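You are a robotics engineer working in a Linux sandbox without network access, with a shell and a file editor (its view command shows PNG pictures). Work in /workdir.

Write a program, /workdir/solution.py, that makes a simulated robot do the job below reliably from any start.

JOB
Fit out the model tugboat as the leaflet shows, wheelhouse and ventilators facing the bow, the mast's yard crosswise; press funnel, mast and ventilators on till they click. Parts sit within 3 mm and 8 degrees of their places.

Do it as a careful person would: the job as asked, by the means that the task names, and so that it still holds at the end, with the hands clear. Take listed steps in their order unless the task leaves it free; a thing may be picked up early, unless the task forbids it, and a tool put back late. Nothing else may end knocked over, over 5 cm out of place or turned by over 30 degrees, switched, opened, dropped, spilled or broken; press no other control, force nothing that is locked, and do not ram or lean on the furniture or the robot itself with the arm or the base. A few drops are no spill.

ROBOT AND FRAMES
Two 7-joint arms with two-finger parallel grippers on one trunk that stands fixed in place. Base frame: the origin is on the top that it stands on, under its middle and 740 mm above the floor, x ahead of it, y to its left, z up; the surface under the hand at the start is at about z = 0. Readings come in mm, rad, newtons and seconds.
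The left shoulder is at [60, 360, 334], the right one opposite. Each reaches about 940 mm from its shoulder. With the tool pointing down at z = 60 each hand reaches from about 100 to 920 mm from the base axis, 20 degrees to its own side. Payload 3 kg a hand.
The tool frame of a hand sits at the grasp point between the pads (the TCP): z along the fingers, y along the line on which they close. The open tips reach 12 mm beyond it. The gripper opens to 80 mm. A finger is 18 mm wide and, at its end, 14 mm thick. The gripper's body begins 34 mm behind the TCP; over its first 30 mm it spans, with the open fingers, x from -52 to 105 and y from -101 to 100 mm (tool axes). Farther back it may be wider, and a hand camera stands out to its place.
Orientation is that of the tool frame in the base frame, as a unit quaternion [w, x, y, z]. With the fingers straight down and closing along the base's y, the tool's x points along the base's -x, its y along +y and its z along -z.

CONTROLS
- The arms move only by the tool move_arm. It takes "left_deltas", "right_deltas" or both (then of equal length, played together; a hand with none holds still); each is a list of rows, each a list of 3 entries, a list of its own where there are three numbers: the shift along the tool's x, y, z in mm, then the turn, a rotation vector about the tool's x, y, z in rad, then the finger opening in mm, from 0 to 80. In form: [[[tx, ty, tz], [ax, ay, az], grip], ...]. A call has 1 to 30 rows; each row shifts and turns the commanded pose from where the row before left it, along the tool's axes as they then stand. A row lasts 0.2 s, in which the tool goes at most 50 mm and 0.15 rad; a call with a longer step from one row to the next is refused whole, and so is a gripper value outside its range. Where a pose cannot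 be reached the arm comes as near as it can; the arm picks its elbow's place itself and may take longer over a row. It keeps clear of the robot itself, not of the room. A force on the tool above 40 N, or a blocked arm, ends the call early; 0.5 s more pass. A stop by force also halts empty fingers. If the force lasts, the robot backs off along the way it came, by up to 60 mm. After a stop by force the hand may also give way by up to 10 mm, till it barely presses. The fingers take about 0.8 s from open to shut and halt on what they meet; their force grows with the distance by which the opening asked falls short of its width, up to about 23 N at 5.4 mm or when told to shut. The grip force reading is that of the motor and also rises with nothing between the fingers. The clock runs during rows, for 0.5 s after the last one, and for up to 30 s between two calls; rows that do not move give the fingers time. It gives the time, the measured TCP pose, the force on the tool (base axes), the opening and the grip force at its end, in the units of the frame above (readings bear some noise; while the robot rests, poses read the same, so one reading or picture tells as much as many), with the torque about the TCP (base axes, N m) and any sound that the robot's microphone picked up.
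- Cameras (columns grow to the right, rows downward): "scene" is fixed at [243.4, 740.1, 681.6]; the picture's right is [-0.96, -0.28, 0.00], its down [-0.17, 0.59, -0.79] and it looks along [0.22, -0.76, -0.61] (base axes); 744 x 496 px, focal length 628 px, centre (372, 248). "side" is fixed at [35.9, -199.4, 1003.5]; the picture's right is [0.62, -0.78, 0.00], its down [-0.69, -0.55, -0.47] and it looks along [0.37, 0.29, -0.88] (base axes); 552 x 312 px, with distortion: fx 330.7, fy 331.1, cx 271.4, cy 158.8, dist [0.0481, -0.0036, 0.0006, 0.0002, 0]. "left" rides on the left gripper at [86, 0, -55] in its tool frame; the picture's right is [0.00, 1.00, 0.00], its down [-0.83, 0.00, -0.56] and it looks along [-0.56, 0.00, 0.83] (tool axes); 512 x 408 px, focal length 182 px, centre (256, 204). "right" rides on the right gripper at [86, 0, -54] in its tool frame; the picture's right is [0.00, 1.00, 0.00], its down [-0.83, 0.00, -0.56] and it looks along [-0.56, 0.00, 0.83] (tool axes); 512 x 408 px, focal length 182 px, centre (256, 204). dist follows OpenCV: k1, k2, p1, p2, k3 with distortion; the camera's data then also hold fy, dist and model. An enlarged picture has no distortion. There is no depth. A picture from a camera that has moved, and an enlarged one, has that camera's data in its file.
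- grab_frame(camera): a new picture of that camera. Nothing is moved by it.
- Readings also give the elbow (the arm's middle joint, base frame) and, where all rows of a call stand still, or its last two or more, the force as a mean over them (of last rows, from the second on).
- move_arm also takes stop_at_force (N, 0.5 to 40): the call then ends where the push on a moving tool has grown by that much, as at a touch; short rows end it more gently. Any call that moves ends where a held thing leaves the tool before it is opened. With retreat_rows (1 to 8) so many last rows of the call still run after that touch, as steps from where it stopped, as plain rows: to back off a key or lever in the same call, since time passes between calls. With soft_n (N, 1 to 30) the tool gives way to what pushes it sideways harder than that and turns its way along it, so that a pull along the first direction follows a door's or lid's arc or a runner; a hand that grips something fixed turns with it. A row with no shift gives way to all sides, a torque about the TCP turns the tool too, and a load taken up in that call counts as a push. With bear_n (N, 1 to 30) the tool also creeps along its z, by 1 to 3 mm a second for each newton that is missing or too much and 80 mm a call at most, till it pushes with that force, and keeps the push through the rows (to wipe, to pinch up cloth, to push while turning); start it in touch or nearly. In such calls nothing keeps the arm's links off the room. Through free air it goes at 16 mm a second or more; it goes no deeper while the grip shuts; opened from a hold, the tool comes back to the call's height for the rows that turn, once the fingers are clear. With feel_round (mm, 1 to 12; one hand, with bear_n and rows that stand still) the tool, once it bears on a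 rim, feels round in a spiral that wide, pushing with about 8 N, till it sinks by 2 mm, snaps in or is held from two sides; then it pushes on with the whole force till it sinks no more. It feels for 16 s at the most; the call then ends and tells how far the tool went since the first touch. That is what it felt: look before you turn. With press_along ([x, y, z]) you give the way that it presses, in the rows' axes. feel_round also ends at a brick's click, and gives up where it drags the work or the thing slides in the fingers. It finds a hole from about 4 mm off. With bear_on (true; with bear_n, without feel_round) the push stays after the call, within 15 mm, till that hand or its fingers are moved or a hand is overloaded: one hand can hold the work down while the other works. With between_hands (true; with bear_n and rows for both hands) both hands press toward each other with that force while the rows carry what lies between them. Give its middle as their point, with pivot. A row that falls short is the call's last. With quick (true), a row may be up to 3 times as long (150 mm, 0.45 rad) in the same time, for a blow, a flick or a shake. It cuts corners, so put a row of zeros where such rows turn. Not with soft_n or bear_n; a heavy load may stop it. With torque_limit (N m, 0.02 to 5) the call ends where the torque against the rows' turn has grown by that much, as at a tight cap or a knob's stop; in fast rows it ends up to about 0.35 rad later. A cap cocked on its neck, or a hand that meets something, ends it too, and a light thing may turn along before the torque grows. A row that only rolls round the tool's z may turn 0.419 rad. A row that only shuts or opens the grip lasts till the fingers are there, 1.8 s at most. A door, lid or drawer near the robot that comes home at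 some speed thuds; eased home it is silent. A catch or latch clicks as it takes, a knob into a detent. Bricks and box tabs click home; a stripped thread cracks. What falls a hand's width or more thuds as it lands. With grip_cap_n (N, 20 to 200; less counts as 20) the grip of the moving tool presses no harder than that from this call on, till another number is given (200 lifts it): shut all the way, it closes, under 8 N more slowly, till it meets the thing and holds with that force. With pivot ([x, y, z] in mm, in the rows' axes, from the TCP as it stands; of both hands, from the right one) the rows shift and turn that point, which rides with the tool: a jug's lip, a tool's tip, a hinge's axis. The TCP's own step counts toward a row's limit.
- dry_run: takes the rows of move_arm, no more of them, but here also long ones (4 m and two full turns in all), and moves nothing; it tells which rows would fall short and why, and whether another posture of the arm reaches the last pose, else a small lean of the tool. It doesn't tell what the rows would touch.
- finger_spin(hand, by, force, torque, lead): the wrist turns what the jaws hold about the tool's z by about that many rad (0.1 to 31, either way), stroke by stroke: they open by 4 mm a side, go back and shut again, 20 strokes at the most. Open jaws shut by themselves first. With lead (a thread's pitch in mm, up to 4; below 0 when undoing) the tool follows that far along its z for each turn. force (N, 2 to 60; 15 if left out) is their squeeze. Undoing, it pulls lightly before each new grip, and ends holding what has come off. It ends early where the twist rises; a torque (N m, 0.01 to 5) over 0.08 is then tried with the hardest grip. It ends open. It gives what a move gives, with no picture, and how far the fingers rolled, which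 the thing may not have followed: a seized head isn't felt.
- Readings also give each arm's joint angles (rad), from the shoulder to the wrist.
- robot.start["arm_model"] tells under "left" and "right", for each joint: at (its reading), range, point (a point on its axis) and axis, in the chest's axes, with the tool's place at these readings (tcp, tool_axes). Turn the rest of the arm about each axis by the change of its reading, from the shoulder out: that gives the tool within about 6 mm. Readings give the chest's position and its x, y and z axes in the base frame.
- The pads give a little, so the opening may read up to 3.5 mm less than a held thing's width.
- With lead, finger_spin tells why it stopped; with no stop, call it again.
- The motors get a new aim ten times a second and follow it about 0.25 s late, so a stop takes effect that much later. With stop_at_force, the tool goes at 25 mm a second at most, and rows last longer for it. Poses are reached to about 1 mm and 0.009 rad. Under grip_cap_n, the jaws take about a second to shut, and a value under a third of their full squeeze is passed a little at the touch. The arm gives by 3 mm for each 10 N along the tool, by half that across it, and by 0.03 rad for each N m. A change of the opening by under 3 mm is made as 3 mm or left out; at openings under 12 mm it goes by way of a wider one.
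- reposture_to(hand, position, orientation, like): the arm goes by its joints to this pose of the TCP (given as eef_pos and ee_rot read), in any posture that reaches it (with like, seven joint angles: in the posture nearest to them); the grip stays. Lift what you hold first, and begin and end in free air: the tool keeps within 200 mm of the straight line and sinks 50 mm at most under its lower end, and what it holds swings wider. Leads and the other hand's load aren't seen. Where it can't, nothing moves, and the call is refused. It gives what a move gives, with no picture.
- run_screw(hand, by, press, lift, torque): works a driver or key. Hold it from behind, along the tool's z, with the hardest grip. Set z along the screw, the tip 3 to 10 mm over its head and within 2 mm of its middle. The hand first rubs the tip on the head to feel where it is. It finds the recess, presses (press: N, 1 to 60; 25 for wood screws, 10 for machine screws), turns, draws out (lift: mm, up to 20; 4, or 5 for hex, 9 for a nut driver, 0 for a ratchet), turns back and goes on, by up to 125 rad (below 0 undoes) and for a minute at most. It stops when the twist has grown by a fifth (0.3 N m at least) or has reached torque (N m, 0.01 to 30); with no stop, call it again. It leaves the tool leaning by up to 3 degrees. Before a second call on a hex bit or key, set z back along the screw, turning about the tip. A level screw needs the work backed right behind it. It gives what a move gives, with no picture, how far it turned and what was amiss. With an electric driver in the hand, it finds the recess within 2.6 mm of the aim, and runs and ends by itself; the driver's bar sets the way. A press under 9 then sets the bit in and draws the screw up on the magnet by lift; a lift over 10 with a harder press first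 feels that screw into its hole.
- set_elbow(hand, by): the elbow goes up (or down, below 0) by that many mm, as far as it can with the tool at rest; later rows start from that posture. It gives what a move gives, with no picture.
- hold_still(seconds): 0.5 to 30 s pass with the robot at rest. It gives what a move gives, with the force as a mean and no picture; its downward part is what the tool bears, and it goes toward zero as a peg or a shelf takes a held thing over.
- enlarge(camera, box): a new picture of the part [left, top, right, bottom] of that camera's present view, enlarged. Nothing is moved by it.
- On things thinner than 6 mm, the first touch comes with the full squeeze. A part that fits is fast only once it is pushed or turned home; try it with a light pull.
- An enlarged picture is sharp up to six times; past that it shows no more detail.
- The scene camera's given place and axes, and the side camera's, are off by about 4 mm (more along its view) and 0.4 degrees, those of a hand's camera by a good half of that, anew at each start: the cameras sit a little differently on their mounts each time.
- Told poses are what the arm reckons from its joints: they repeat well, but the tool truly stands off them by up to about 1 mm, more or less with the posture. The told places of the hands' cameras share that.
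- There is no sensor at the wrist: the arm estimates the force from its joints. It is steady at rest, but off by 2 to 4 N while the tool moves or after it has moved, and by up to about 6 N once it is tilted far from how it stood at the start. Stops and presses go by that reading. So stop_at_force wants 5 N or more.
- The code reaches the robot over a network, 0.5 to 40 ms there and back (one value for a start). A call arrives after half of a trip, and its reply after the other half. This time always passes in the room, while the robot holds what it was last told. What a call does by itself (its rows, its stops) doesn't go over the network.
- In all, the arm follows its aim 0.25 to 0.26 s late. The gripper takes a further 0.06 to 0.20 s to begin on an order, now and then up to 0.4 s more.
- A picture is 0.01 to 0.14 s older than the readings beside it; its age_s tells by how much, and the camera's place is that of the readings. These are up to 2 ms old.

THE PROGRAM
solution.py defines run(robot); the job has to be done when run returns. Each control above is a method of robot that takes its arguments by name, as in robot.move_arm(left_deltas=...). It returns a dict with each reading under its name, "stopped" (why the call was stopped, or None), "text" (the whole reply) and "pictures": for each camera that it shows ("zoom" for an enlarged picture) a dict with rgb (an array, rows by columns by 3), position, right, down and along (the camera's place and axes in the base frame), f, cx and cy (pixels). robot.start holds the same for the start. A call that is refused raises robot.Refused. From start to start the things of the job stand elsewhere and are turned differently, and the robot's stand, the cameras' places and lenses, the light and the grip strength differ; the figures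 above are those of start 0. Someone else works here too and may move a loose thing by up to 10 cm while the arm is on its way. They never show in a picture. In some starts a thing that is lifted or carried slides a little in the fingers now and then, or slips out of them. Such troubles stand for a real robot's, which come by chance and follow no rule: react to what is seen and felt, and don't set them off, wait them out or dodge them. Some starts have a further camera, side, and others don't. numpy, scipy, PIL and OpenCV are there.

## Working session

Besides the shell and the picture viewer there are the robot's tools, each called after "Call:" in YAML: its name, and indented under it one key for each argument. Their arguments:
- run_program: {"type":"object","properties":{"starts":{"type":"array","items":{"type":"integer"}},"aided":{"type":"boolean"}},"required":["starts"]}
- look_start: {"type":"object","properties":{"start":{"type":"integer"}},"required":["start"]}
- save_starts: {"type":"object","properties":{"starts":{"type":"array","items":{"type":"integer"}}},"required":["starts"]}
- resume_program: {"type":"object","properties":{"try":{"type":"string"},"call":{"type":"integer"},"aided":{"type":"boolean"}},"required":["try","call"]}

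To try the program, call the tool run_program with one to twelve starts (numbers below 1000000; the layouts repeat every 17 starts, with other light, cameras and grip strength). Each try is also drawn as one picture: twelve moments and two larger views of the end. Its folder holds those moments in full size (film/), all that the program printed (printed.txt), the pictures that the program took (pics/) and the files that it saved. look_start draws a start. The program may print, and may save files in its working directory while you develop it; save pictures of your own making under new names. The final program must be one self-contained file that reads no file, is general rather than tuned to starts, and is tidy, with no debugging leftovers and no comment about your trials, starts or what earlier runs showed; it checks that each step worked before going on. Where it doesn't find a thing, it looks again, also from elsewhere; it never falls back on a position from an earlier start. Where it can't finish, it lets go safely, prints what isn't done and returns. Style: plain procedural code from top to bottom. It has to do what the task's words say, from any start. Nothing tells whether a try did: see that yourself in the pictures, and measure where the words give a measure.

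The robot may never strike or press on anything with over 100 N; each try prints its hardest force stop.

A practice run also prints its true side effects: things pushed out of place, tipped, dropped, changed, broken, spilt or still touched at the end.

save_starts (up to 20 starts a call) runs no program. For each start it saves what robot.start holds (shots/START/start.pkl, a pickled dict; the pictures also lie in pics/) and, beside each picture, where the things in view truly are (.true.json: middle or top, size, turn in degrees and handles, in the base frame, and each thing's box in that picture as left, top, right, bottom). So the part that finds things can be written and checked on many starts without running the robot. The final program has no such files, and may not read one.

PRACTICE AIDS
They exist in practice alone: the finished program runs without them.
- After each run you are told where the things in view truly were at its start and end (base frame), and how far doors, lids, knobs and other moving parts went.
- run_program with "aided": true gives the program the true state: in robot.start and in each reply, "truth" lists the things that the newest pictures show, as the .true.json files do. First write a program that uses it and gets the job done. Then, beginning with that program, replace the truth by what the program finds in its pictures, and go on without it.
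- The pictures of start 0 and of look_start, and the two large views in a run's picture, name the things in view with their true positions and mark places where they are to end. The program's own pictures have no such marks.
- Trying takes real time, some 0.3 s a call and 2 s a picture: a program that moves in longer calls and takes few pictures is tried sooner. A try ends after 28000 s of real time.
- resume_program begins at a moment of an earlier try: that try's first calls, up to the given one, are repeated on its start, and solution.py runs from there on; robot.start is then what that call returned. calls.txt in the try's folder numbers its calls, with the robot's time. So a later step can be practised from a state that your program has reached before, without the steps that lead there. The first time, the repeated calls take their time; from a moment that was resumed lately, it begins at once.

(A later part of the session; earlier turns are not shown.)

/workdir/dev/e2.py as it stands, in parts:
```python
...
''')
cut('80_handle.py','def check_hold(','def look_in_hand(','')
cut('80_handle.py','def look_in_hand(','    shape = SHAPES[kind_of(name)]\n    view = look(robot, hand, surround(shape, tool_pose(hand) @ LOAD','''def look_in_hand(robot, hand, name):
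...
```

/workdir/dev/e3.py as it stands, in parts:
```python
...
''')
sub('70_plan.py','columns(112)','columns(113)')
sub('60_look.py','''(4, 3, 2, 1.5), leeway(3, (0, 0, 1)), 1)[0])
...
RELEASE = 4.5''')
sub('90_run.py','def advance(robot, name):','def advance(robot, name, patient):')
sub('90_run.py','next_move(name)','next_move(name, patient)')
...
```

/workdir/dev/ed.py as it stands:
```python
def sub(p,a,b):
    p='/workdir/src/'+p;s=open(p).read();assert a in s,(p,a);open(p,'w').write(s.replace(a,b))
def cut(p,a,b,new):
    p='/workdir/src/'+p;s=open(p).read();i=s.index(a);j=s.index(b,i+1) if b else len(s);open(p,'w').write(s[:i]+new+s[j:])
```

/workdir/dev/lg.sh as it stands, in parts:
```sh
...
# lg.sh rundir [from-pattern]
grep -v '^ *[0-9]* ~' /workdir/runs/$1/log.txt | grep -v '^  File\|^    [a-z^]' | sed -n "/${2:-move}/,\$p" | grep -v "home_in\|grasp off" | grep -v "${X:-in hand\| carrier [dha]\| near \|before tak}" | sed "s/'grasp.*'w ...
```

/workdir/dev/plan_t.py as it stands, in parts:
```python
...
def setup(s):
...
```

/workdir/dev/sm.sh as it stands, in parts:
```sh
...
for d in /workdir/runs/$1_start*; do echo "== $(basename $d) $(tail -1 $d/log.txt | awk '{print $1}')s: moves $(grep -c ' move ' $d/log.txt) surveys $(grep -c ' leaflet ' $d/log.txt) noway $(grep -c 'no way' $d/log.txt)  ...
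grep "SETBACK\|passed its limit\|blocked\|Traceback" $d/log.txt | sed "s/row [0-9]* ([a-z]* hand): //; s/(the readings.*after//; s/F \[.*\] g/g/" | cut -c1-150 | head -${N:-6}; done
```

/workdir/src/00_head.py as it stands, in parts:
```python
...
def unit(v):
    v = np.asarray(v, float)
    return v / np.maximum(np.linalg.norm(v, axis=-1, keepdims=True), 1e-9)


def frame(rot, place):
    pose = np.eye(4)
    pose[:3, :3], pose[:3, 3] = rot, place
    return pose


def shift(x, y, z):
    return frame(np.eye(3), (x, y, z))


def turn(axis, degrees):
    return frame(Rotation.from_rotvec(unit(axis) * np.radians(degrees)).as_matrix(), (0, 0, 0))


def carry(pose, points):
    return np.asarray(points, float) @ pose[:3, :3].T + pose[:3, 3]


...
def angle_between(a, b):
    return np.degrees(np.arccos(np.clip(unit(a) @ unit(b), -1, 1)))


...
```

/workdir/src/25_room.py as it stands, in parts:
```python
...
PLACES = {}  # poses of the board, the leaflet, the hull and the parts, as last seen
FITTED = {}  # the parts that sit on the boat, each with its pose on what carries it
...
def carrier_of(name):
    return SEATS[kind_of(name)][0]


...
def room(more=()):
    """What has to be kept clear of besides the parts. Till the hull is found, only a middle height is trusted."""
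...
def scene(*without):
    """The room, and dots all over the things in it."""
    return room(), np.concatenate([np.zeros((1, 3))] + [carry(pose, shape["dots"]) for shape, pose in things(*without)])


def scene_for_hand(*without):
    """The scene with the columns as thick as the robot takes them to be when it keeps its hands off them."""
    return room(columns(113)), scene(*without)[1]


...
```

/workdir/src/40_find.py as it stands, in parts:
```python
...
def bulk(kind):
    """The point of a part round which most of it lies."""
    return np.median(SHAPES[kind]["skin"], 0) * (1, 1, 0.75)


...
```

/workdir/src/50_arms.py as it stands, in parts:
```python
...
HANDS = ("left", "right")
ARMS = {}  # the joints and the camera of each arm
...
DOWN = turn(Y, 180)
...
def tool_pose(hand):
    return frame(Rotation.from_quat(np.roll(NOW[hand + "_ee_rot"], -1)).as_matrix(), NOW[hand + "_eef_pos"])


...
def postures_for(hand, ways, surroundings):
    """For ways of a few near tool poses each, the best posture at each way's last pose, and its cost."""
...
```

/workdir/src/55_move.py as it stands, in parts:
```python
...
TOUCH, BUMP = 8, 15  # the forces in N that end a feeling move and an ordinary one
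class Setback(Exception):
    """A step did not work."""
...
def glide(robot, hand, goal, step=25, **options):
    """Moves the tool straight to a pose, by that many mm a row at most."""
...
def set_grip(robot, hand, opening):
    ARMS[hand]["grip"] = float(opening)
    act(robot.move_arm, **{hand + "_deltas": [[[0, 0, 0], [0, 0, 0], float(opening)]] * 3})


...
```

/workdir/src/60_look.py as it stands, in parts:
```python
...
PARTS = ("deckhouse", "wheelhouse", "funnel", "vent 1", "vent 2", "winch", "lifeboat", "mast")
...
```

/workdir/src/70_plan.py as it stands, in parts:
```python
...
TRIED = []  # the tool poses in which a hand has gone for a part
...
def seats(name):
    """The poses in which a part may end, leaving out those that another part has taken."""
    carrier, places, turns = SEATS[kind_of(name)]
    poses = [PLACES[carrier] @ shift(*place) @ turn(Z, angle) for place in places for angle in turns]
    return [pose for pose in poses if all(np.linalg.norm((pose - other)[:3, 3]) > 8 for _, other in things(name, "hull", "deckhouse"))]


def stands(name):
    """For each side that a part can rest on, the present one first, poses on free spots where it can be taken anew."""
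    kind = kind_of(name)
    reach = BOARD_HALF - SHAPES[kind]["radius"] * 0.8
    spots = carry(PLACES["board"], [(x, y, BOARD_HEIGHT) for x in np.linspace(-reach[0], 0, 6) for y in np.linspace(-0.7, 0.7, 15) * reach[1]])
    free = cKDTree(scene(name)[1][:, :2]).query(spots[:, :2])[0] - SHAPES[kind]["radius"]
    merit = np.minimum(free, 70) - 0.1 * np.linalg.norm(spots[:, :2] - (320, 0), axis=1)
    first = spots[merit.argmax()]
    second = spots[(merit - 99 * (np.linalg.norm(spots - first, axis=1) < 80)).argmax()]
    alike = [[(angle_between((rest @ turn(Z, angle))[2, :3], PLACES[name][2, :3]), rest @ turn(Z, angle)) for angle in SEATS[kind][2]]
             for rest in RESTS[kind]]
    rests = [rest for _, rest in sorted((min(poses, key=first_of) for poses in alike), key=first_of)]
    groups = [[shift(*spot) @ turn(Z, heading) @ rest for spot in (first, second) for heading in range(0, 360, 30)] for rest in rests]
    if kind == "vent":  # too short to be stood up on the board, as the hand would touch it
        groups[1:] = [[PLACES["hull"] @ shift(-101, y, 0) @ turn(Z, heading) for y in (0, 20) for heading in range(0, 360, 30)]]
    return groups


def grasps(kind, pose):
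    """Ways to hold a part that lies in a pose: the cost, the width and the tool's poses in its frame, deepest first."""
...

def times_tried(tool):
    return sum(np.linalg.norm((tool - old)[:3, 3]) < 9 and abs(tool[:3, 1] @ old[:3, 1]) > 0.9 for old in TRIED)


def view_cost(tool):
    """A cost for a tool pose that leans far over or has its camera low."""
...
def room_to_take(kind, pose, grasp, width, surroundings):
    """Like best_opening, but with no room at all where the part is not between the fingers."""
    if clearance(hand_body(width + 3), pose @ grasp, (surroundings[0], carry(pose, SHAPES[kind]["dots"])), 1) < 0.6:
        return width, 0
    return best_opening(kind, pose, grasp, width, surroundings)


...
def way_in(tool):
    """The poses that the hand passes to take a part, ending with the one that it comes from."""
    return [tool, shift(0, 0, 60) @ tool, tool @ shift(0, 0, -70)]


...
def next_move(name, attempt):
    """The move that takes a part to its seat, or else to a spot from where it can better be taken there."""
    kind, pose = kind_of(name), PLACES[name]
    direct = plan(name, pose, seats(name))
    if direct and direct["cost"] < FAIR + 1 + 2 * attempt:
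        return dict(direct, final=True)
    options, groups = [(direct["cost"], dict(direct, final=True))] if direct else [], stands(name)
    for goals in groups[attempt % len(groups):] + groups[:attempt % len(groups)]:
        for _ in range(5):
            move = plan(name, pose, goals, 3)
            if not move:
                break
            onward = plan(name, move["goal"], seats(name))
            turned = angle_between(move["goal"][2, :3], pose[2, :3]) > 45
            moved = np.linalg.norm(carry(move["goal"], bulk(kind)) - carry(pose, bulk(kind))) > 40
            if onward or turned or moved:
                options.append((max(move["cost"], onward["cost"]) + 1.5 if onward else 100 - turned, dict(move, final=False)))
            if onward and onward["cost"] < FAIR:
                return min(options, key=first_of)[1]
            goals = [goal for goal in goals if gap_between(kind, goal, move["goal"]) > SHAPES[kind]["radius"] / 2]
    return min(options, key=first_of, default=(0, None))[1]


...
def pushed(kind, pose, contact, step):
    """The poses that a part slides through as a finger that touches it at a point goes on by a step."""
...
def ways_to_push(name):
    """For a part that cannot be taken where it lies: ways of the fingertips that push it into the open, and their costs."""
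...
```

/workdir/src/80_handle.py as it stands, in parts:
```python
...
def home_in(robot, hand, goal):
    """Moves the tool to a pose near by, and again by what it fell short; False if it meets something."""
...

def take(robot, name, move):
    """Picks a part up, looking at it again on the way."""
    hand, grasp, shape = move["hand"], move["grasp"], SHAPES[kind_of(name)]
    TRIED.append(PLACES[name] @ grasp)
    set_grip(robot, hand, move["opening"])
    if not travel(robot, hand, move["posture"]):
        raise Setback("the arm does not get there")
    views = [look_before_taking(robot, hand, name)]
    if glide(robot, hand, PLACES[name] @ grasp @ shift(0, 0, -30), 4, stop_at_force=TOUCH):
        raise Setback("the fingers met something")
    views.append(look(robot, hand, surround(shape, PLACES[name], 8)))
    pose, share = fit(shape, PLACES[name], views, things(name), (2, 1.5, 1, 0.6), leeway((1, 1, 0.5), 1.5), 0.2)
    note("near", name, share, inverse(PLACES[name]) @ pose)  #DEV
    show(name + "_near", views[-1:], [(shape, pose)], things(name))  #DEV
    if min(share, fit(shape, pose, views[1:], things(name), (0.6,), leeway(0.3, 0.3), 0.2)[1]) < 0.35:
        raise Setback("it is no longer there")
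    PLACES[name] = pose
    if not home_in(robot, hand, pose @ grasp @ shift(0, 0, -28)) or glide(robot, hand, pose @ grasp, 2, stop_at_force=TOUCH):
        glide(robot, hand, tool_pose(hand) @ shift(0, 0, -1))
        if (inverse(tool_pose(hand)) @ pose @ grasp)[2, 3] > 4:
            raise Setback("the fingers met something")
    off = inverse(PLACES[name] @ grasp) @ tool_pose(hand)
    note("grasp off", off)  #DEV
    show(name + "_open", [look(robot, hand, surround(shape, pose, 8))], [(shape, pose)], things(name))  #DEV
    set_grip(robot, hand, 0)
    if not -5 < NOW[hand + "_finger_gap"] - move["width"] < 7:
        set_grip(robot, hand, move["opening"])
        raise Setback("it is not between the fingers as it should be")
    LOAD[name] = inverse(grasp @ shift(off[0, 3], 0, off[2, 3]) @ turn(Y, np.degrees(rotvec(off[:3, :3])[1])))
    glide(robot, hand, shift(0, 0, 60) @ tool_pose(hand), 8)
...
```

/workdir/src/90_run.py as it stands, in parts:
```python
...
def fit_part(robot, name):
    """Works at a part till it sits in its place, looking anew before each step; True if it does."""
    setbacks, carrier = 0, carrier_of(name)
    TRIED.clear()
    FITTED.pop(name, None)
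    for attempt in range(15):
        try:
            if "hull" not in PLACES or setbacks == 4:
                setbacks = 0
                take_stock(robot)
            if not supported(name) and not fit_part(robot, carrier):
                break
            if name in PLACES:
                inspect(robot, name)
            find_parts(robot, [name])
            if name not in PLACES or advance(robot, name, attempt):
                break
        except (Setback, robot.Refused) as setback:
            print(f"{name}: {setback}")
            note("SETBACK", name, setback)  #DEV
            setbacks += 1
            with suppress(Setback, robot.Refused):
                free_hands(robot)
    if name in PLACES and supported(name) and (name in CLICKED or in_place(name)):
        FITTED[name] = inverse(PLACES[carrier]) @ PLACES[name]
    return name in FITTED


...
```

```bash
cd /workdir/dev; awk '$1>=600 && $1<=660' ../runs/024_start50/log.txt | sed "s/'grasp.*'width'/w/; s/'opening'/o/; s/'//g; s/row [0-9]* ([a-z]* hand): //; s/the force on the tool changed.*/touch/" | cut -c1-190 | tail -32; grep -n "passed its limit" -A3 ../runs/024_start50/printed.txt | head; cat ../runs/024_start50/printed.txt | tail -8
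```

```text
 616 ~ mov r t453.3 [424.8 -3.2 143.2|-72.9 -71.8 -65.9] F [ 1.4  2.8 -3.2] g 16.00 {stop_at_force: 10}  
 616 home_in [-0.5 -0.3 -0.1|0.2 0.1 0.2]
 619 ~ mov r t455.8 [425.1 -2.8 131.8|-73.1 -71.5 -66.2] F [ 2.5  3.3 -0.5] g 16.00 {stop_at_force: 8}  
 619 down [-0.05  0.25  0.14]
 620 in hand vent 1 0.82 0.32 [-0.3 0.0 -0.1|0.0 0.7 0.2] [-28.4 0.6 7.3|130.7 -1.5 122.6]
 625 ~ mov r t458.9 [427.1 -1.2 128.4|-73.6 -72.1 -66.1] F [2.8 4.6 3.4] g 16.00 {bear_n: 14}  
 626 ~ mov r t459.6 [426.9 -1.7 128.7|-73.1 -72.0 -66.4] F [3.  4.8 4.3] g 16.00   
 631 ~ mov r t462.5 [427.0 -1.3 127.9|-73.7 -72.3 -66.3] F [ 2.2  4.2 17.8] g 16.00 {bear_n: 19}  
 632 ~ mov r t463.3 [427.0 -1.6 128.7|-73.2 -72.2 -66.5] F [3.7 0.8 2.5] g 16.00   
 634 ! mov r t464.6 [427.3 -1.7 127.1|-74.7 -73.3 -66.0] F [ 3.5 -0.5 -4.8] g 16.00 {bear_n: 24} the force on the tool passed its limit at 40 N (the readings are from after 
 636 in hand vent 1 0.90 7.00 [-0.0 3.0 5.7|5.9 3.1 -1.0] [-22.8 -2.4 6.9|-125.8 -5.9 -124.6]
 637 in hand vent 1 0.87 0.18 [-0.2 -0.0 0.0|-0.2 0.3 -0.2] [-22.7 -2.4 6.7|-125.6 -5.9 -125.1]
 637 pressed False [ 2.15  1.35 -4.56] [0.2 0.6 1.0|5.4 6.0 -1.6]
 640 ~ mov r t467.1 [427.3 -1.7 126.6|-74.4 -73.0 -66.1] F [ 1.4  3.7 -3.5] g 31.00   
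 641 ~ mov r t467.8 [427.4 -1.7 128.3|-74.5 -72.9 -66.3] F [ 3.1  3.8 -3.9] g 31.00   
 643 ~ mov r t470.5 [426.4 -50.7 133.4|-74.5 -72.9 -66.2] F [ 2.5  5.  -2.9] g 31.00 {stop_at_force: 15}  
 643 carrier deckhouse 0.82 [0.0 0.7 -0.0|0.2 -0.1 0.1] lean 0.12 76.56
 644 after vent 1 0.87 0.81 1.35 20.23 [0.3 0.1 1.3|0.5 -1.5 -20.2]
 645 ~ mov r t472.3 [426.1 -51.3 179.0|-74.6 -72.9 -66.2] F [ 0.6  4.  -4.8] g 31.00   
 646 ~ rep r t473.8 [397.0 -133.2 282.6|-44.0 -113.7 -69.7] F [ 1.8  3.4 -4.1] g 31.00   
 647 ~ rep r t475.4 [357.6 -260.0 328.9|-16.4 -154.9 -50.5] F [ 0.7  1.4 -0.7] g 31.00   
 648 ~ rep r t476.9 [304.8 -410.0 379.8|-0.4 -179.9 -0.4] F [-0.6 -0.4 -0.1] g 31.00   
 649 ~ mov r t477.6 [305.5 -409.8 380.7|-0.5 179.9 -0.4] F [-1.6 -0.8 -0.3] g 31.00 {stop_at_force: 15}  
 651 ~ mov r t478.9 [304.8 -409.6 529.7|0.5 180.0 0.2] F [-2.  -1.3 -0.5] g 31.00   
 652 ~ mov l t480.4 [304.2 409.5 380.1|-0.4 179.8 0.4] F [-1.1 -0.4  0.1] g 47.50   
 653 ~ rep l t482.1 [411.4 256.2 343.1|-99.8 -149.6 -0.4] F [-2.5  0.8  0.5] g 47.50   
 655 ~ rep l t483.8 [396.4 30.7 248.0|-166.3 -68.3 -0.4] F [-0.6  0.6  0.5] g 47.50   
 655 ~ mov l t484.5 [396.6 31.1 247.7|165.8 69.2 -0.4] F [-1.   1.2 -0.1] g 47.50 {stop_at_force: 15}  
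 657 ~ mov l t485.9 [453.3 -24.9 247.5|-165.9 -69.0 -0.0] F [-2.   0.1  0.9] g 47.50   
 658 carrier deckhouse 0.86 [0.9 -0.4 -0.9|-0.1 -0.0 -0.0] lean 0.13 75.69
 658 after vent 1 0.77 0.68 0.43 20.13 [-0.0 0.2 0.4|0.2 0.1 -20.1]
 660 inspect vent 1 0.67 [424.9 3.2 102.5|0.1 0.1 70.1]
The tugboat is fitted out.
```

```bash
cd /workdir/dev; awk '$1>=955 && $1<=1400' ../runs/024_start45/log.txt | grep -v '^ *[0-9]* ~' | grep -v "home_in\| carrier " | sed "s/'width'/w/; s/'opening'/o/; s/'//g; s/row [0-9]* ([a-z]* hand): //; s/the force on the tool changed.*/touch/" | cut -c1-200 | head -70
```

```text
 959 inspect mast 0.75 [180.6 -96.4 7.4|72.5 -76.1 99.4]
 962 move mast {cost: 3.26, grasp: [5.5 -2.1 27.3|-19.2 -101.1 -15.4], w: 12.50, o: 17.50, goal: [408.5 97.7 76.4|0.6 0.6 89.9], hand: left, final: True}
 975 before taking 0.77 0.72 [-0.3 -0.4 1.9|0.1 -0.1 0.0]
 978 near mast 0.83 [-0.5 0.2 0.5|0.4 0.9 -1.1]
 983 ! mov l t735.9 [192.2 -125.9 22.9|-142.2 102.0 11.8] F [ 0.1 -0.1  0.3] g 17.10 {stop_at_force: 8} touch
 983 SETBACK mast the fingers met something
 992 inspect mast 0.69 [181.9 -98.3 7.4|72.6 -74.7 99.3]
 995 move mast {cost: 5.38, grasp: [5.6 -2.1 26.8|-17.6 -96.8 -15.3], w: 12.50, o: 17.50, goal: [408.5 97.7 76.4|0.6 0.6 89.9], hand: left, final: True}
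1004 before taking 0.78 0.75 [0.3 0.7 -0.2|0.1 -0.1 0.0]
1007 near mast 0.81 [-0.8 -0.1 -0.1|-0.0 0.2 -0.1]
1011 grasp off [-0.1 0.5 -0.4|-0.1 -0.1 0.1]
1017 in hand mast 0.85 0.87 [0.8 -0.2 0.1|0.2 -0.2 0.7] [-25.7 0.1 9.2|18.3 96.7 15.6]
1040 in hand mast 0.81 3.99 [-0.1 -0.3 -3.9|-0.3 -0.1 3.8] [-29.5 -0.2 9.8|21.3 96.1 18.6]
1046 in hand mast 0.83 0.09 [-0.1 0.1 0.0|0.0 0.0 -0.1] [-29.5 -0.1 9.9|21.2 96.1 18.5]
1046 SETBACK mast it has slid too far in the fingers
1054 ! rep l t789.3 [235.7 -17.4 235.8|-62.2 -124.0 49.9] F [2.  0.  1.2] g 0.00  stopped (left hand): the held thing left the tool; the commanded pose is now the measured one heard: thud
1086 leaflet 0.72 [168.9 -9.7 0.0|0.0 0.0 1.3]
1183 inspect mast 0.67 [175.6 -57.7 7.8|29.2 -88.2 22.4]
1188 move mast {cost: 3.39, grasp: [7.5 0.5 25.7|122.9 4.1 -127.6], w: 12.50, o: 26.50, goal: [296.0 -163.0 16.9|8.0 -92.2 -0.0], hand: left, final: False}
1198 before taking 0.55 0.39 [-0.1 0.1 -1.4|-0.3 -0.0 0.0]
1201 near mast 0.72 [0.7 0.1 1.2|0.1 -1.0 -0.0]
1206 grasp off [-0.1 0.2 1.0|-0.4 -0.0 -0.2]
1212 in hand mast 0.74 4.63 [0.9 0.2 0.5|0.2 0.5 11.6] [25.6 -0.1 4.6|121.4 -8.5 -125.1]
1212 SETBACK mast it has slid too far in the fingers
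1223 in hand mast 0.73 0.11 [-0.1 -0.0 0.0|-0.1 0.0 -0.1] [25.6 -0.1 4.7|121.5 -8.3 -125.1]
1227 ! mov l t892.7 [154.9 -72.2 16.3|-161.8 -47.7 2.9] F [-0.1 -1.2 -0.5] g 11.20 {stop_at_force: 6} touch
1239 inspect mast 0.68 [175.7 -55.9 8.4|30.2 -88.7 23.1]
1245 move mast {cost: 2.70, grasp: [8.5 0.6 47.2|2.4 -72.1 3.3], w: 7, o: 21, goal: [250.2 -194.9 16.9|-88.1 -61.7 -89.0], hand: left, final: False}
1256 before taking 0.81 0.81 [-0.0 1.4 1.6|0.1 0.0 -0.0]
1260 near mast 0.82 [-0.8 -0.1 -0.1|-0.1 0.8 -0.0]
1265 grasp off [-0.6 -0.2 -0.3|-0.1 0.0 -0.2]
1270 in hand mast 0.84 0.74 [-0.4 0.3 0.0|0.3 0.5 -0.5] [-47.1 0.3 -5.7|-2.4 72.6 -4.0]
1282 in hand mast 0.78 0.15 [0.0 -0.1 0.1|-0.1 -0.1 0.2] [-47.0 0.2 -5.7|-2.4 72.5 -3.7]
1288 ! mov l t945.3 [269.9 -153.0 24.0|-144.8 -92.1 -19.9] F [ 0.5 -1.3 -1.4] g 5.90 {stop_at_force: 6} touch
1300 inspect mast 0.68 [252.4 -196.5 16.8|-89.7 -53.9 -83.3]
1303 move mast {cost: 3.38, grasp: [8.9 -0.5 27.2|-3.0 -97.9 -2.6], w: 12.50, o: 26.50, goal: [409.7 98.0 76.2|0.5 0.6 89.9], hand: left, final: True}
1310 before taking 0.81 0.68 [-0.0 -0.8 0.1|0.1 -0.0 -0.0]
1313 near mast 0.84 [-0.2 -0.0 0.2|-0.0 0.4 0.3]
1317 grasp off [0.0 -0.6 0.7|-0.3 -0.2 0.2]
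1322 in hand mast 0.84 0.70 [-0.0 0.1 -0.1|0.2 -0.3 -0.4] [-25.8 0.1 12.0|2.8 97.9 2.1]
1340 in hand mast 0.74 7.37 [0.5 -0.1 -5.9|-0.2 -2.3 -2.8] [-31.7 0.0 12.3|0.3 95.6 0.1]
1343 in hand mast 0.70 0.06 [0.0 0.1 -0.0|0.0 -0.0 -0.0] [-31.7 0.1 12.3|0.3 95.6 0.1]
1347 in hand mast 0.80 0.19 [-0.1 -0.2 -0.0|-0.1 0.0 0.2] [-31.8 -0.1 12.3|0.4 95.6 0.4]
1357 in hand mast 0.79 0.40 [-0.0 0.2 0.1|0.2 0.2 -0.5] [-31.7 0.1 12.4|0.1 95.7 -0.2]
1362 in hand mast 0.78 0.33 [0.3 -0.2 0.0|-0.2 -0.1 -0.1] [-31.7 -0.1 12.1|-0.1 95.6 -0.1]
1369 ! mov l t1012.3 [409.9 106.1 110.1|73.3 -72.6 66.9] F [-1.5  3.1  1. ] g 10.80 {stop_at_force: 8} touch
1369 down [-0.13  0.35  1.54]
1370 in hand mast 0.76 0.47 [-0.1 -0.1 0.0|-0.2 -0.1 0.1] [-31.7 -0.2 12.2|-0.2 95.5 0.1]
1374 ! mov l t1015.5 [410.4 106.2 108.7|72.7 -72.5 66.6] F [-2.3  5.7 13.3] g 10.80 {bear_n: 14}  heard: snap
1377 in hand mast 0.75 0.23 [0.1 0.1 0.0|-0.0 0.0 -0.3] [-31.7 -0.1 12.1|-0.5 95.5 -0.1]
1377 pressed True [0.27 0.45 0.24] [0.3 -0.3 0.3|-0.3 0.1 -0.3]
1382 after mast 0.81 0.69 0.32 0.87 [0.8 0.0 -0.2|-0.2 -0.8 0.2]
1398 after deckhouse 0.87 0.52 0.32 0.31 [0.3 0.0 0.1|-0.1 0.1 -0.3]
```

```bash
cd /workdir/dev; cat > /tmp/e.py <<'EOF'
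from ed import *
sub('80_handle.py', '''def take(robot, name, move):''', '''def reach_round(robot, hand, goal, opening):
    """Brings the fingers down round a part with that opening; False if they meet something well short of the goal."""
    if home_in(robot, hand, goal @ shift(0, 0, -28)):
        set_grip(robot, hand, opening)
        if not glide(robot, hand, goal, 2, stop_at_force=TOUCH):
            return True
    glide(robot, hand, tool_pose(hand) @ shift(0, 0, -1))
    return (inverse(tool_pose(hand)) @ goal)[2, 3] < 4


def take(robot, name, move):''')
sub('80_handle.py', '''    if not home_in(robot, hand, pose @ grasp @ shift(0, 0, -28)) or glide(robot, hand, pose @ grasp, 2, stop_at_force=TOUCH):
        glide(robot, hand, tool_pose(hand) @ shift(0, 0, -1))
        if (inverse(tool_pose(hand)) @ pose @ grasp)[2, 3] > 4:
            raise Setback("the fingers met something")
''', '''    if not any(reach_round(robot, hand, pose @ grasp, opening) for opening in (move["opening"], move["width"] + 4)):
        raise Setback("the fingers met something")
''')
sub('70_plan.py', '''def times_tried(tool):
    return sum(np.linalg.norm((tool - old)[:3, 3]) < 9 and abs(tool[:3, 1] @ old[:3, 1]) > 0.9 for old in TRIED)
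''', '''def times_tried(tool):
    """How often a hand has gone for a part in a like pose; the very same slant counts more."""
    return sum(1 + 0.5 * (angle_between(tool[:3, 2], old[:3, 2]) < 8) for old in TRIED
               if np.linalg.norm((tool - old)[:3, 3]) < 9 and abs(tool[:3, 1] @ old[:3, 1]) > 0.9)
''')
sub('70_plan.py', '''    merit = np.minimum(free, 70) - 0.1 * np.linalg.norm(spots[:, :2] - (320, 0), axis=1)
''', '''    merit = np.minimum(free, 70) - 0.1 * np.linalg.norm(spots[:, :2] - (320, 0), axis=1)
    merit -= 30 * (np.linalg.norm(spots - carry(PLACES[name], bulk(kind)), axis=1) < 45)
''')
sub('70_plan.py', '''            moved = np.linalg.norm(carry(move["goal"], bulk(kind)) - carry(pose, bulk(kind))) > 40
            if onward or turned or moved:
                options.append((max(move["cost"], onward["cost"]) + 1.5 if onward else 100 - turned, dict(move, final=False)))
''', '''            options.append((max(move["cost"], onward["cost"]) + 1.5 if onward else 100 - turned, dict(move, final=False)))
''')
sub('90_run.py', '''        except (Setback, robot.Refused) as setback:''', '''        except (Setback, robot.Refused, np.linalg.LinAlgError) as setback:''')
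EOF
python3 /tmp/e.py 2>&1 || (cp /tmp/e.py ./e_tmp.py && python3 e_tmp.py; rm e_tmp.py); cd ..; ./build.sh; python3 dev/lint.py | grep -v "unused local"; sed -n 1,40p dev/plan_t.py
```

```text
Traceback (most recent call last):
  File "/tmp/e.py", line 1, in <module>
    from ed import *
ModuleNotFoundError: No module named 'ed'
1944 solution.py
unused {'run', 'resting'}
import sys,time
from lib import *
from multiprocessing import Pool
def setup(s):
    NOW.update(pickle.load(open(f'/workdir/shots/{s}/start.pkl','rb')))
    for h in HANDS: ARMS[h]=learn_joints(h)
    bx,by,_,_=survey(s);PLACES.clear()
    PLACES['board']=shift(bx,by,0);PLACES['hull']=shift(bx+55,by,76)@turn(Z,90);n=0
    import leaf;PLACES['leaflet']=leaf.leaf_truth(s)@shift(-96,0,0)
    for s_,k,p,sc,e in pickle.load(open('/workdir/dev/poses.pkl','rb')):
        if s_!=s: continue
        if k=='vent': n+=1;k=f'vent {n}'
        if np.linalg.norm(e[:2])<8: PLACES[k]=p
def room_for(name,done):
    near=cKDTree(carry(PLACES[name],SHAPES[kind_of(name)]['dots']))
    for o in [o for o in PARTS if o in PLACES and o not in (name,*done)]:
        if near.query(carry(PLACES[o],SHAPES[kind_of(o)]['dots']))[0].min()<35:
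            m=plan(o,PLACES[o],stands(o)[0],3)
            if m: PLACES[o]=m['goal'];return ' away:'+o
    W,C=ways_to_push(name);best=(np.inf,)
    for h in HANDS if W else ():
        q,c=postures_for(h,W,scene());i=(c+C).argmin()
        if (c+C)[i]<best[0]: best=((c+C)[i],h,W[i])
    if len(best)<2: return ' STUCK'
    w=best[2];st=(w[0]-w[1])[:3,3];u=unit(st)
    PLACES[name]=list(pushed(kind_of(name),PLACES[name],carry(w[1],(0,0,12))+18*u,st-7*u))[-1];return ' push%.0f'%best[0]
def one(s):
    setup(s);out=[];done=[]
    for name in PARTS:
        t=time.time();txt='';m=None
        if name in PLACES:
          for it in range(6):
            m=next_move(name,it)
            if not m: txt+=room_for(name,done);continue
            T=m['goal']@m['grasp'];T0=PLACES[name]@m['grasp']
            txt+=' %s%.0f%s'%(m['hand'][0],m['cost'],'' if m['final'] else '^' if m['goal'][2,3]>60 else '>')
            PLACES[name]=m['goal']
            if m['final']: break
        if not (m and m['final']): txt+=' FAIL';PLACES[name]=seats(name)[0]
        done.append(name);out.append('%s%s'%(name[:2],txt))
```

```bash
cd /workdir/dev; export OMP_NUM_THREADS=1 OPENBLAS_NUM_THREADS=1; time timeout 560 python3 plan_t.py 2>&1 | cut -c1-200
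```

```text
0: de r1; wh l1; fu l2; ve l2; ve r1> r3; wi l1; li l1; ma l3
1: de r3; wh r1; fu l2; ve r1> l3; ve l3; wi r2; li l1; ma l1> l4
2: de l1; wh l1; fu r4; ve push10 r3> l3; ve r3> r3; wi l3> l1; li l3; ma l2> r4
3: de r3; wh l0; fu r3; ve l5^ l2; ve r1> r4; wi l0; li r2; ma l4
4: de r1; wh l0; fu l3; ve l1> r3; ve r2> r3; wi l1; li l1; ma l4
5: de r5> l1; wh l1; fu r1> l3; ve r3; ve r4; wi l2> l1; li r7> l2; ma push25 push21 push21 push22 push22 r10> FAIL
6: de r1; wh l1; fu r3; ve r3^ l1; ve r2> r4; wi r2; li l10> r2; ma l3
7: de r1; wh r1; fu r2; ve r3; ve r3; wi l4> l1; li l3; ma l2> r4
8: de r1; wh l4; fu r3; ve r3> r4; ve r5> l3; wi l1; li l2; ma r3
9: de r1; wh r1; fu r3; ve away:winch push7 l3> r3; ve push12 r20^ l2; wi l1; li l2; ma l2> l4
10: de r1; wh l1; fu r1> l2; ve r3; ve r3; wi r1> l6; li l1; ma l3> l3
11: de r1; wh r1; fu r3; ve l4; ve r2; wi l2; li l1; ma l3
real	9m20.014s
user	0m0.969s
sys	0m0.119s
```

```bash
cd /workdir/dev; pkill -f plan_t.py; grep -h "mast" ../runs/020_start5/log.txt | grep -v "in hand\|near" | cut -c1-220 | head -20; tail -3 ../runs/020_start5/printed.txt; ls ../shots/5/pics; python3 - <<'EOF'
import json
t=json.load(open('/workdir/shots/5/pics/000_scene.true.json'))
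t = t if isinstance(t,list) else t.get('things',t)
for e in t: print(e)
EOF
```

```text
 378 inspect mast 0.77 [238.6 -437.5 16.8|-75.1 -65.8 -67.2]
1299 inspect mast 0.75 [238.6 -437.8 16.8|-75.0 -65.8 -67.3]
1303 move mast None
1357 push mast [226.3 -392.3 22.2|-0.0 -140.0 -0.0] [ 38.5  -66.68   0.  ] 2.09
1379 inspect mast 0.19 [235.2 -437.9 14.0|2.8 87.8 3.4]
1427 inspect mast 0.76 [241.5 -441.7 16.9|-74.6 -67.0 -68.3]
1430 move mast None
1482 push mast [229.4 -396.1 22.2|-0.0 -140.0 -0.0] [ 23.5 -40.7   0. ] 2.09
1503 inspect mast 0.71 [244.9 -445.7 16.2|-74.2 -66.3 -67.2]
1507 move mast None
1552 push mast [215.5 -332.2 22.5|-177.3 0.0 31.3] [ 23.5 -40.7   0. ] 1.23
1563 inspect mast 0.10 [300.7 -443.0 9.8|-114.6 -4.5 118.2]
1618 inspect mast 0.70 [199.3 -436.3 16.8|-94.7 -53.8 -94.3]
1622 move mast None
1682 push mast [218.1 -374.7 22.5|166.5 44.6 -29.4] [ 23.5 -40.7   0. ] 1.23
1704 inspect mast 0.67 [204.3 -447.3 16.3|-110.5 -28.8 -104.9]
1708 move mast {'cost': '3.67', 'grasp': '[8.3 -0.5 29.5|-3.4 -113.0 -2.3]', 'width': '12.50', 'opening': '26.50', 'goal': '[362.3 -52.2 67.1|-0.1 -0.4 89.9]', 'hand': 'left', 'final': 'True'}
1816 after mast 0.86 0.74 0.90 0.93
winch: it is not between the fingers as it should be
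The tugboat is fitted out.
000_left.json
000_left.png
000_left.true.json
000_right.json
000_right.png
000_right.true.json
000_scene.json
000_scene.png
000_scene.true.json
000_side.json
000_side.png
000_side.true.json
{'name': 'deckhouse', 'centre': [162.0, 124.0, 25.0], 'size': [130.0, 52.0, 35.0], 'yaw': 24.0, 'tilt': 18, 'foot_top_z': [0.0, 49.0], 'box': [302, 355, 380, 404]}
{'name': 'wheelhouse', 'centre': [179.0, -144.0, 34.0], 'size': [37.0, 43.0, 49.0], 'yaw': 95.0, 'tilt': 0, 'foot_top_z': [9.0, 58.0], 'box': [413, 262, 442, 293]}
{'name': 'towing winch', 'centre': [253.0, -113.0, 24.0], 'size': [22.0, 34.0, 30.0], 'yaw': -65.0, 'tilt': 0, 'foot_top_z': [9.0, 39.0], 'box': [380, 259, 398, 277]}
{'name': 'lifeboat', 'centre': [283.0, -421.0, 23.0], 'size': [24.0, 60.0, 27.0], 'yaw': 88.0, 'tilt': 0, 'foot_top_z': [9.0, 36.0], 'box': [458, 166, 479, 185]}
{'name': 'funnel', 'centre': [440.0, 61.0, 23.0], 'size': [28.0, 28.0, 68.0], 'yaw': -160.0, 'tilt': 91, 'foot_top_z': [6.0, 40.0], 'box': [250, 252, 279, 286]}
{'name': 'cowl ventilator', 'centre': [335.0, 104.0, 16.0], 'size': [15.0, 18.0, 38.0], 'yaw': -116.0, 'tilt': 90, 'foot_top_z': [9.0, 24.0], 'box': [276, 309, 295, 323]}
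{'name': 'cowl ventilator', 'centre': [385.0, 109.0, 16.0], 'size': [15.0, 18.0, 38.0], 'yaw': 122.0, 'tilt': 82, 'foot_top_z': [6.0, 26.0], 'box': [261, 294, 271, 312]}
{'name': 'mast', 'centre': [243.0, -378.0, 14.0], 'size': [15.0, 48.0, 120.0], 'yaw': 31.0, 'tilt': 93, 'foot_top_z': [2.0, 26.0], 'box': [450, 180, 489, 215]}
{'name': 'tugboat leaflet', 'centre': [575.0, -159.0, 133.0], 'size': [420.0, 193.0, 265.0], 'yaw': -90.0, 'tilt': 0, 'foot_top_z': [0.0, 265.0], 'box': [177, 31, 388, 260]}
{'name': 'tugboat hull', 'centre': [360.0, -159.0, 47.0], 'size': [322.0, 97.0, 75.0], 'yaw': -90.0, 'tilt': 0, 'foot_top_z': [9.0, 84.0], 'box': [310, 163, 420, 277]}
{'name': 'green project board', 'centre': [305.0, -159.0, 9.0], 'size': [550.0, 280.0, 17.0], 'yaw': -90.0, 'tilt': 0, 'foot_top_z': [0.0, 17.0], 'box': [244, 143, 511, 368]}
```

```bash
cd /workdir/dev; export OMP_NUM_THREADS=1 OPENBLAS_NUM_THREADS=1; cat > p5.py <<'EOF'
import sys,time
from lib import *
import plan_t
from plan_t import setup
setup(5)
for n in PARTS[:-1]:
    PLACES[n]=seats(n)[0]; FITTED[n]=inverse(PLACES[carrier_of(n)])@PLACES[n]
name='mast'
for it in range(6):
    P=PLACES[name];print('mast foot',P[:3,3].round(0),'top',carry(P,(0,0,120)).round(0))
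    t=time.time();m=next_move(name,it)
    if m: print('move',m['hand'],m['cost'],m['final']);break
    W,C=ways_to_push(name);opts=[]
    for h in HANDS:
        q,c=postures_for(h,W,scene())
        opts+=[(c[i]+C[i],c[i],C[i],h,W[i]) for i in range(len(W))]
    opts.sort(key=lambda o:o[0]);print(len(W),'ways; best C',C.min(),time.time()-t)
    for o in opts[:4]:
        w=o[4];print('  %.1f %.1f %.1f %s'%o[:4],w[1][:3,3].round(0),'z',w[1][:3,2].round(2),'step',(w[0]-w[1])[:3,3].round(0))
    w=opts[0][4];st=(w[0]-w[1])[:3,3];u=unit(st);TRIED.append(w[1])
    PLACES[name]=list(pushed('mast',PLACES[name],carry(w[1],(0,0,12))+18*u,st-7*u))[-1]
EOF
tail -8 plan_t.py; time timeout 500 python3 p5.py
```

```text
            txt+=' %s%.0f%s'%(m['hand'][0],m['cost'],'' if m['final'] else '^' if m['goal'][2,3]>60 else '>')
            PLACES[name]=m['goal']
            if m['final']: break
        if not (m and m['final']): txt+=' FAIL';PLACES[name]=seats(name)[0]
        done.append(name);out.append('%s%s'%(name[:2],txt))
    return f'{s}: '+'; '.join(out)
if __name__=='__main__':
    for r in Pool(2).imap(one,[int(a) for a in sys.argv[1:]] or range(17)): print(r,flush=True)
mast foot [ 236. -438.   17.] top [ 243. -318.   12.]
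200 ways; best C 18.622314027394413 46.0374219417572
  24.8 0.7 24.1 right [ 221. -403.   22.] z [-0.69  0.   -0.72] step [ 54. -54.   0.]
  25.6 0.7 24.9 right [ 217. -411.   22.] z [-0.69  0.   -0.72] step [ 67. -39.   0.]
  25.6 0.8 24.8 right [ 225. -368.   22.] z [-0.6   0.35 -0.72] step [ 54. -54.   0.]
  25.7 0.8 24.8 right [ 222. -376.   22.] z [-0.6   0.35 -0.72] step [ 67. -39.   0.]
mast foot [ 298. -470.   17.] top [ 209. -391.   12.]
208 ways; best C 18.504111561663713 60.6565318107605
  20.8 0.3 20.5 right [ 294. -493.   14.] z [-0.5   0.   -0.87] step [ 0. 32.  0.]
  20.9 0.3 20.6 right [ 319. -456.   14.] z [-0.25  0.43 -0.87] step [-28. -16.   0.]
  20.9 0.4 20.5 right [ 294. -493.   14.] z [-0.5   0.   -0.87] step [ 0. 32.  0.]
  21.0 0.4 20.6 right [ 319. -456.   14.] z [-0.25  0.43 -0.87] step [-28. -16.   0.]
mast foot [ 297. -443.   17.] top [ 192. -384.   12.]
221 ways; best C 18.532956661129024 46.43432354927063
  21.1 0.5 20.5 right [ 316. -428.   23.] z [-0.25  0.43 -0.87] step [-28. -16.   0.]
  21.2 0.7 20.5 right [ 316. -428.   23.] z [-0.25  0.43 -0.87] step [-28. -16.   0.]
  21.5 0.1 21.5 right [ 317. -429.   22.] z [-0.35  0.6  -0.72] step [-28. -16.   0.]
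  21.6 0.4 21.2 right [ 314. -424.   23.] z [-0.43  0.25 -0.87] step [-23. -23.   0.]
mast foot [ 272. -455.   17.] top [ 189. -369.   12.]
200 ways; best C 18.363986298397155 50.876463651657104
  21.8 0.7 21.0 right [ 283. -430.   23.] z [-0.43  0.25 -0.87] step [-23. -23.   0.]
  21.9 0.9 21.0 right [ 283. -430.   23.] z [-0.43  0.25 -0.87] step [-23. -23.   0.]
  21.9 0.9 21.0 right [ 283. -430.   23.] z [-0.25  0.43 -0.87] step [-23. -23.   0.]
  22.0 1.0 21.0 right [ 283. -430.   23.] z [-0.25  0.43 -0.87] step [-23. -23.   0.]
mast foot [ 249. -474.   17.] top [ 200. -364.   12.]
201 ways; best C 18.579774425448765 54.45347332954407
  22.0 0.9 21.1 right [ 226. -486.   14.] z [-0.25  0.43 -0.87] step [28. 16.  0.]
  22.0 1.0 21.0 right [ 267. -453.   14.] z [-0.25  0.43 -0.87] step [-28. -16.   0.]
  22.0 1.1 20.9 right [ 273. -471.   14.] z [ 0.    0.5  -0.87] step [-32.   0.   0.]
  22.1 1.1 21.0 right [ 267. -453.   14.] z [-0.25  0.43 -0.87] step [-28. -16.   0.]
mast foot [ 270. -457.   17.] top [ 183. -375.   12.]
move right 9.528580308849358 False
real	4m32.996s
user	4m30.489s
sys	0m0.862s
```

```bash
cd /workdir/dev; export OMP_NUM_THREADS=1 OPENBLAS_NUM_THREADS=1; cat > p6.py <<'EOF'
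import sys,time
from lib import *
from plan_t import setup
setup(5)
for n in PARTS[:-1]:
    PLACES[n]=seats(n)[0]; FITTED[n]=inverse(PLACES[carrier_of(n)])@PLACES[n]
name='mast';P0=PLACES[name]
def place(foot,top):
    a=np.arctan2(top[1]-foot[1],top[0]-foot[0])-np.arctan2(P0[1,2],P0[0,2])
    return shift(*foot,P0[2,3])@turn(Z,np.degrees(a))@frame(P0[:3,:3],(0,0,0))
for foot,top in (((236,-438),(243,-318)),((298,-470),(209,-391)),((272,-455),(189,-369))):
    P=PLACES[name]=place(foot,top);S=scene_for_hand(name);S0=scene(name);t=time.time()
    G=[]
    for c,w,D in grasps('mast',P):
        for d in D:
            if room_to_take('mast',P,d,w,S)[1]>0.6: G.append((c,P@d));break
    print(foot,'with room',len(G),time.time()-t)
    if not G: continue
    for h in HANDS:
        t=time.time();q,c=postures_for(h,[way_in(g[1]) for g in G],S0)
        T=np.array([g[1] for g in G]);dist=np.linalg.norm(T[:,:3,3]-190*T[:,:3,2]-(60,-360,334),axis=1)
        ok=np.isfinite(c);print(h,ok.sum(),c.min(),'%.1fs'%(time.time()-t))
        for lo in range(180,420,30): m=(dist>=lo)&(dist<lo+30);print('   ',lo,m.sum(),ok[m].sum(),c[m].min(initial=99).round(1),end='')
        print()
EOF
time timeout 500 python3 p6.py
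```

```text
(236, -438) with room 0 2.8760998249053955
(298, -470) with room 215 4.422848701477051
left 0 inf 1.2s
    180 0 0 99.0    210 19 0 99.0    240 33 0 99.0    270 43 0 99.0    300 37 0 99.0    330 36 0 99.0    360 25 0 99.0    390 13 0 99.0
right 107 0.025640533552664532 1.5s
    180 0 0 99.0    210 19 0 99.0    240 33 0 99.0    270 43 0 99.0    300 37 24 2.8    330 36 36 0.7    360 25 25 0.3    390 13 13 0.0
(272, -455) with room 109 3.308375597000122
left 0 inf 0.6s
    180 0 0 99.0    210 19 0 99.0    240 20 0 99.0    270 25 0 99.0    300 20 0 99.0    330 17 0 99.0    360 7 0 99.0    390 1 0 99.0
right 41 0.20884019705548557 0.7s
    180 0 0 99.0    210 19 0 99.0    240 20 0 99.0    270 25 2 5.3    300 20 14 2.9    330 17 17 0.7    360 7 7 0.3    390 1 1 0.2
real	0m15.882s
user	0m15.408s
sys	0m0.295s
```

```bash
cd /workdir/dev; export OMP_NUM_THREADS=1 OPENBLAS_NUM_THREADS=1; cat > p7.py <<'EOF'
import sys,time
from lib import *
from plan_t import setup
setup(5);print(ARMS['left']['point'][:3].round(0),ARMS['right']['point'][:3].round(0))
r=np.random.default_rng(0);T=np.array([shift(r.uniform(120,450),r.uniform(-600,500),20)@turn(Z,r.uniform(0,360))@turn(Y,r.uniform(-45,45))@DOWN for _ in range(1500)])
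S0=(room(),np.zeros((1,3)))
for h in HANDS:
    q,c=postures_for(h,[way_in(t) for t in T],S0);dist=np.linalg.norm(T[:,:3,3]-190*T[:,:3,2]-ARMS[h]['point'][1],axis=1);ok=np.isfinite(c)
    for lo in list(range(240,380,20))+list(range(660,860,20)): m=(dist>=lo)&(dist<lo+20);print('%d:%d/%d %.1f'%(lo,ok[m].sum(),m.sum(),np.median(c[m&ok]) if (m&ok).any() else 99),end='  ')
    print()
EOF
time timeout 500 python3 p7.py
```

```text
[[ 60. 360. 334.]
 [ 60. 360. 334.]
 [105. 354. 647.]] [[  60. -360.  334.]
 [  60. -360.  334.]
 [  10. -366.  646.]]
240:2/41 7.3  260:6/47 6.5  280:7/39 7.1  300:30/52 4.9  320:41/47 2.1  340:36/42 1.7  360:45/54 0.8  660:25/35 0.7  680:24/38 0.3  700:17/27 1.1  720:17/34 0.6  740:10/20 0.3  760:20/35 0.8  780:11/31 0.9  800:5/28 1.8  820:0/25 99.0  840:0/24 99.0  
240:4/46 8.9  260:6/54 5.3  280:21/59 4.7  300:36/63 4.8  320:47/60 2.5  340:53/62 1.9  360:53/62 1.4  660:18/24 1.5  680:14/27 2.0  700:19/31 0.6  720:16/32 0.4  740:19/29 0.4  760:16/32 0.1  780:12/30 0.5  800:1/25 0.9  820:0/31 99.0  840:0/22 99.0  
real	0m20.022s
user	0m17.979s
sys	0m1.919s
```

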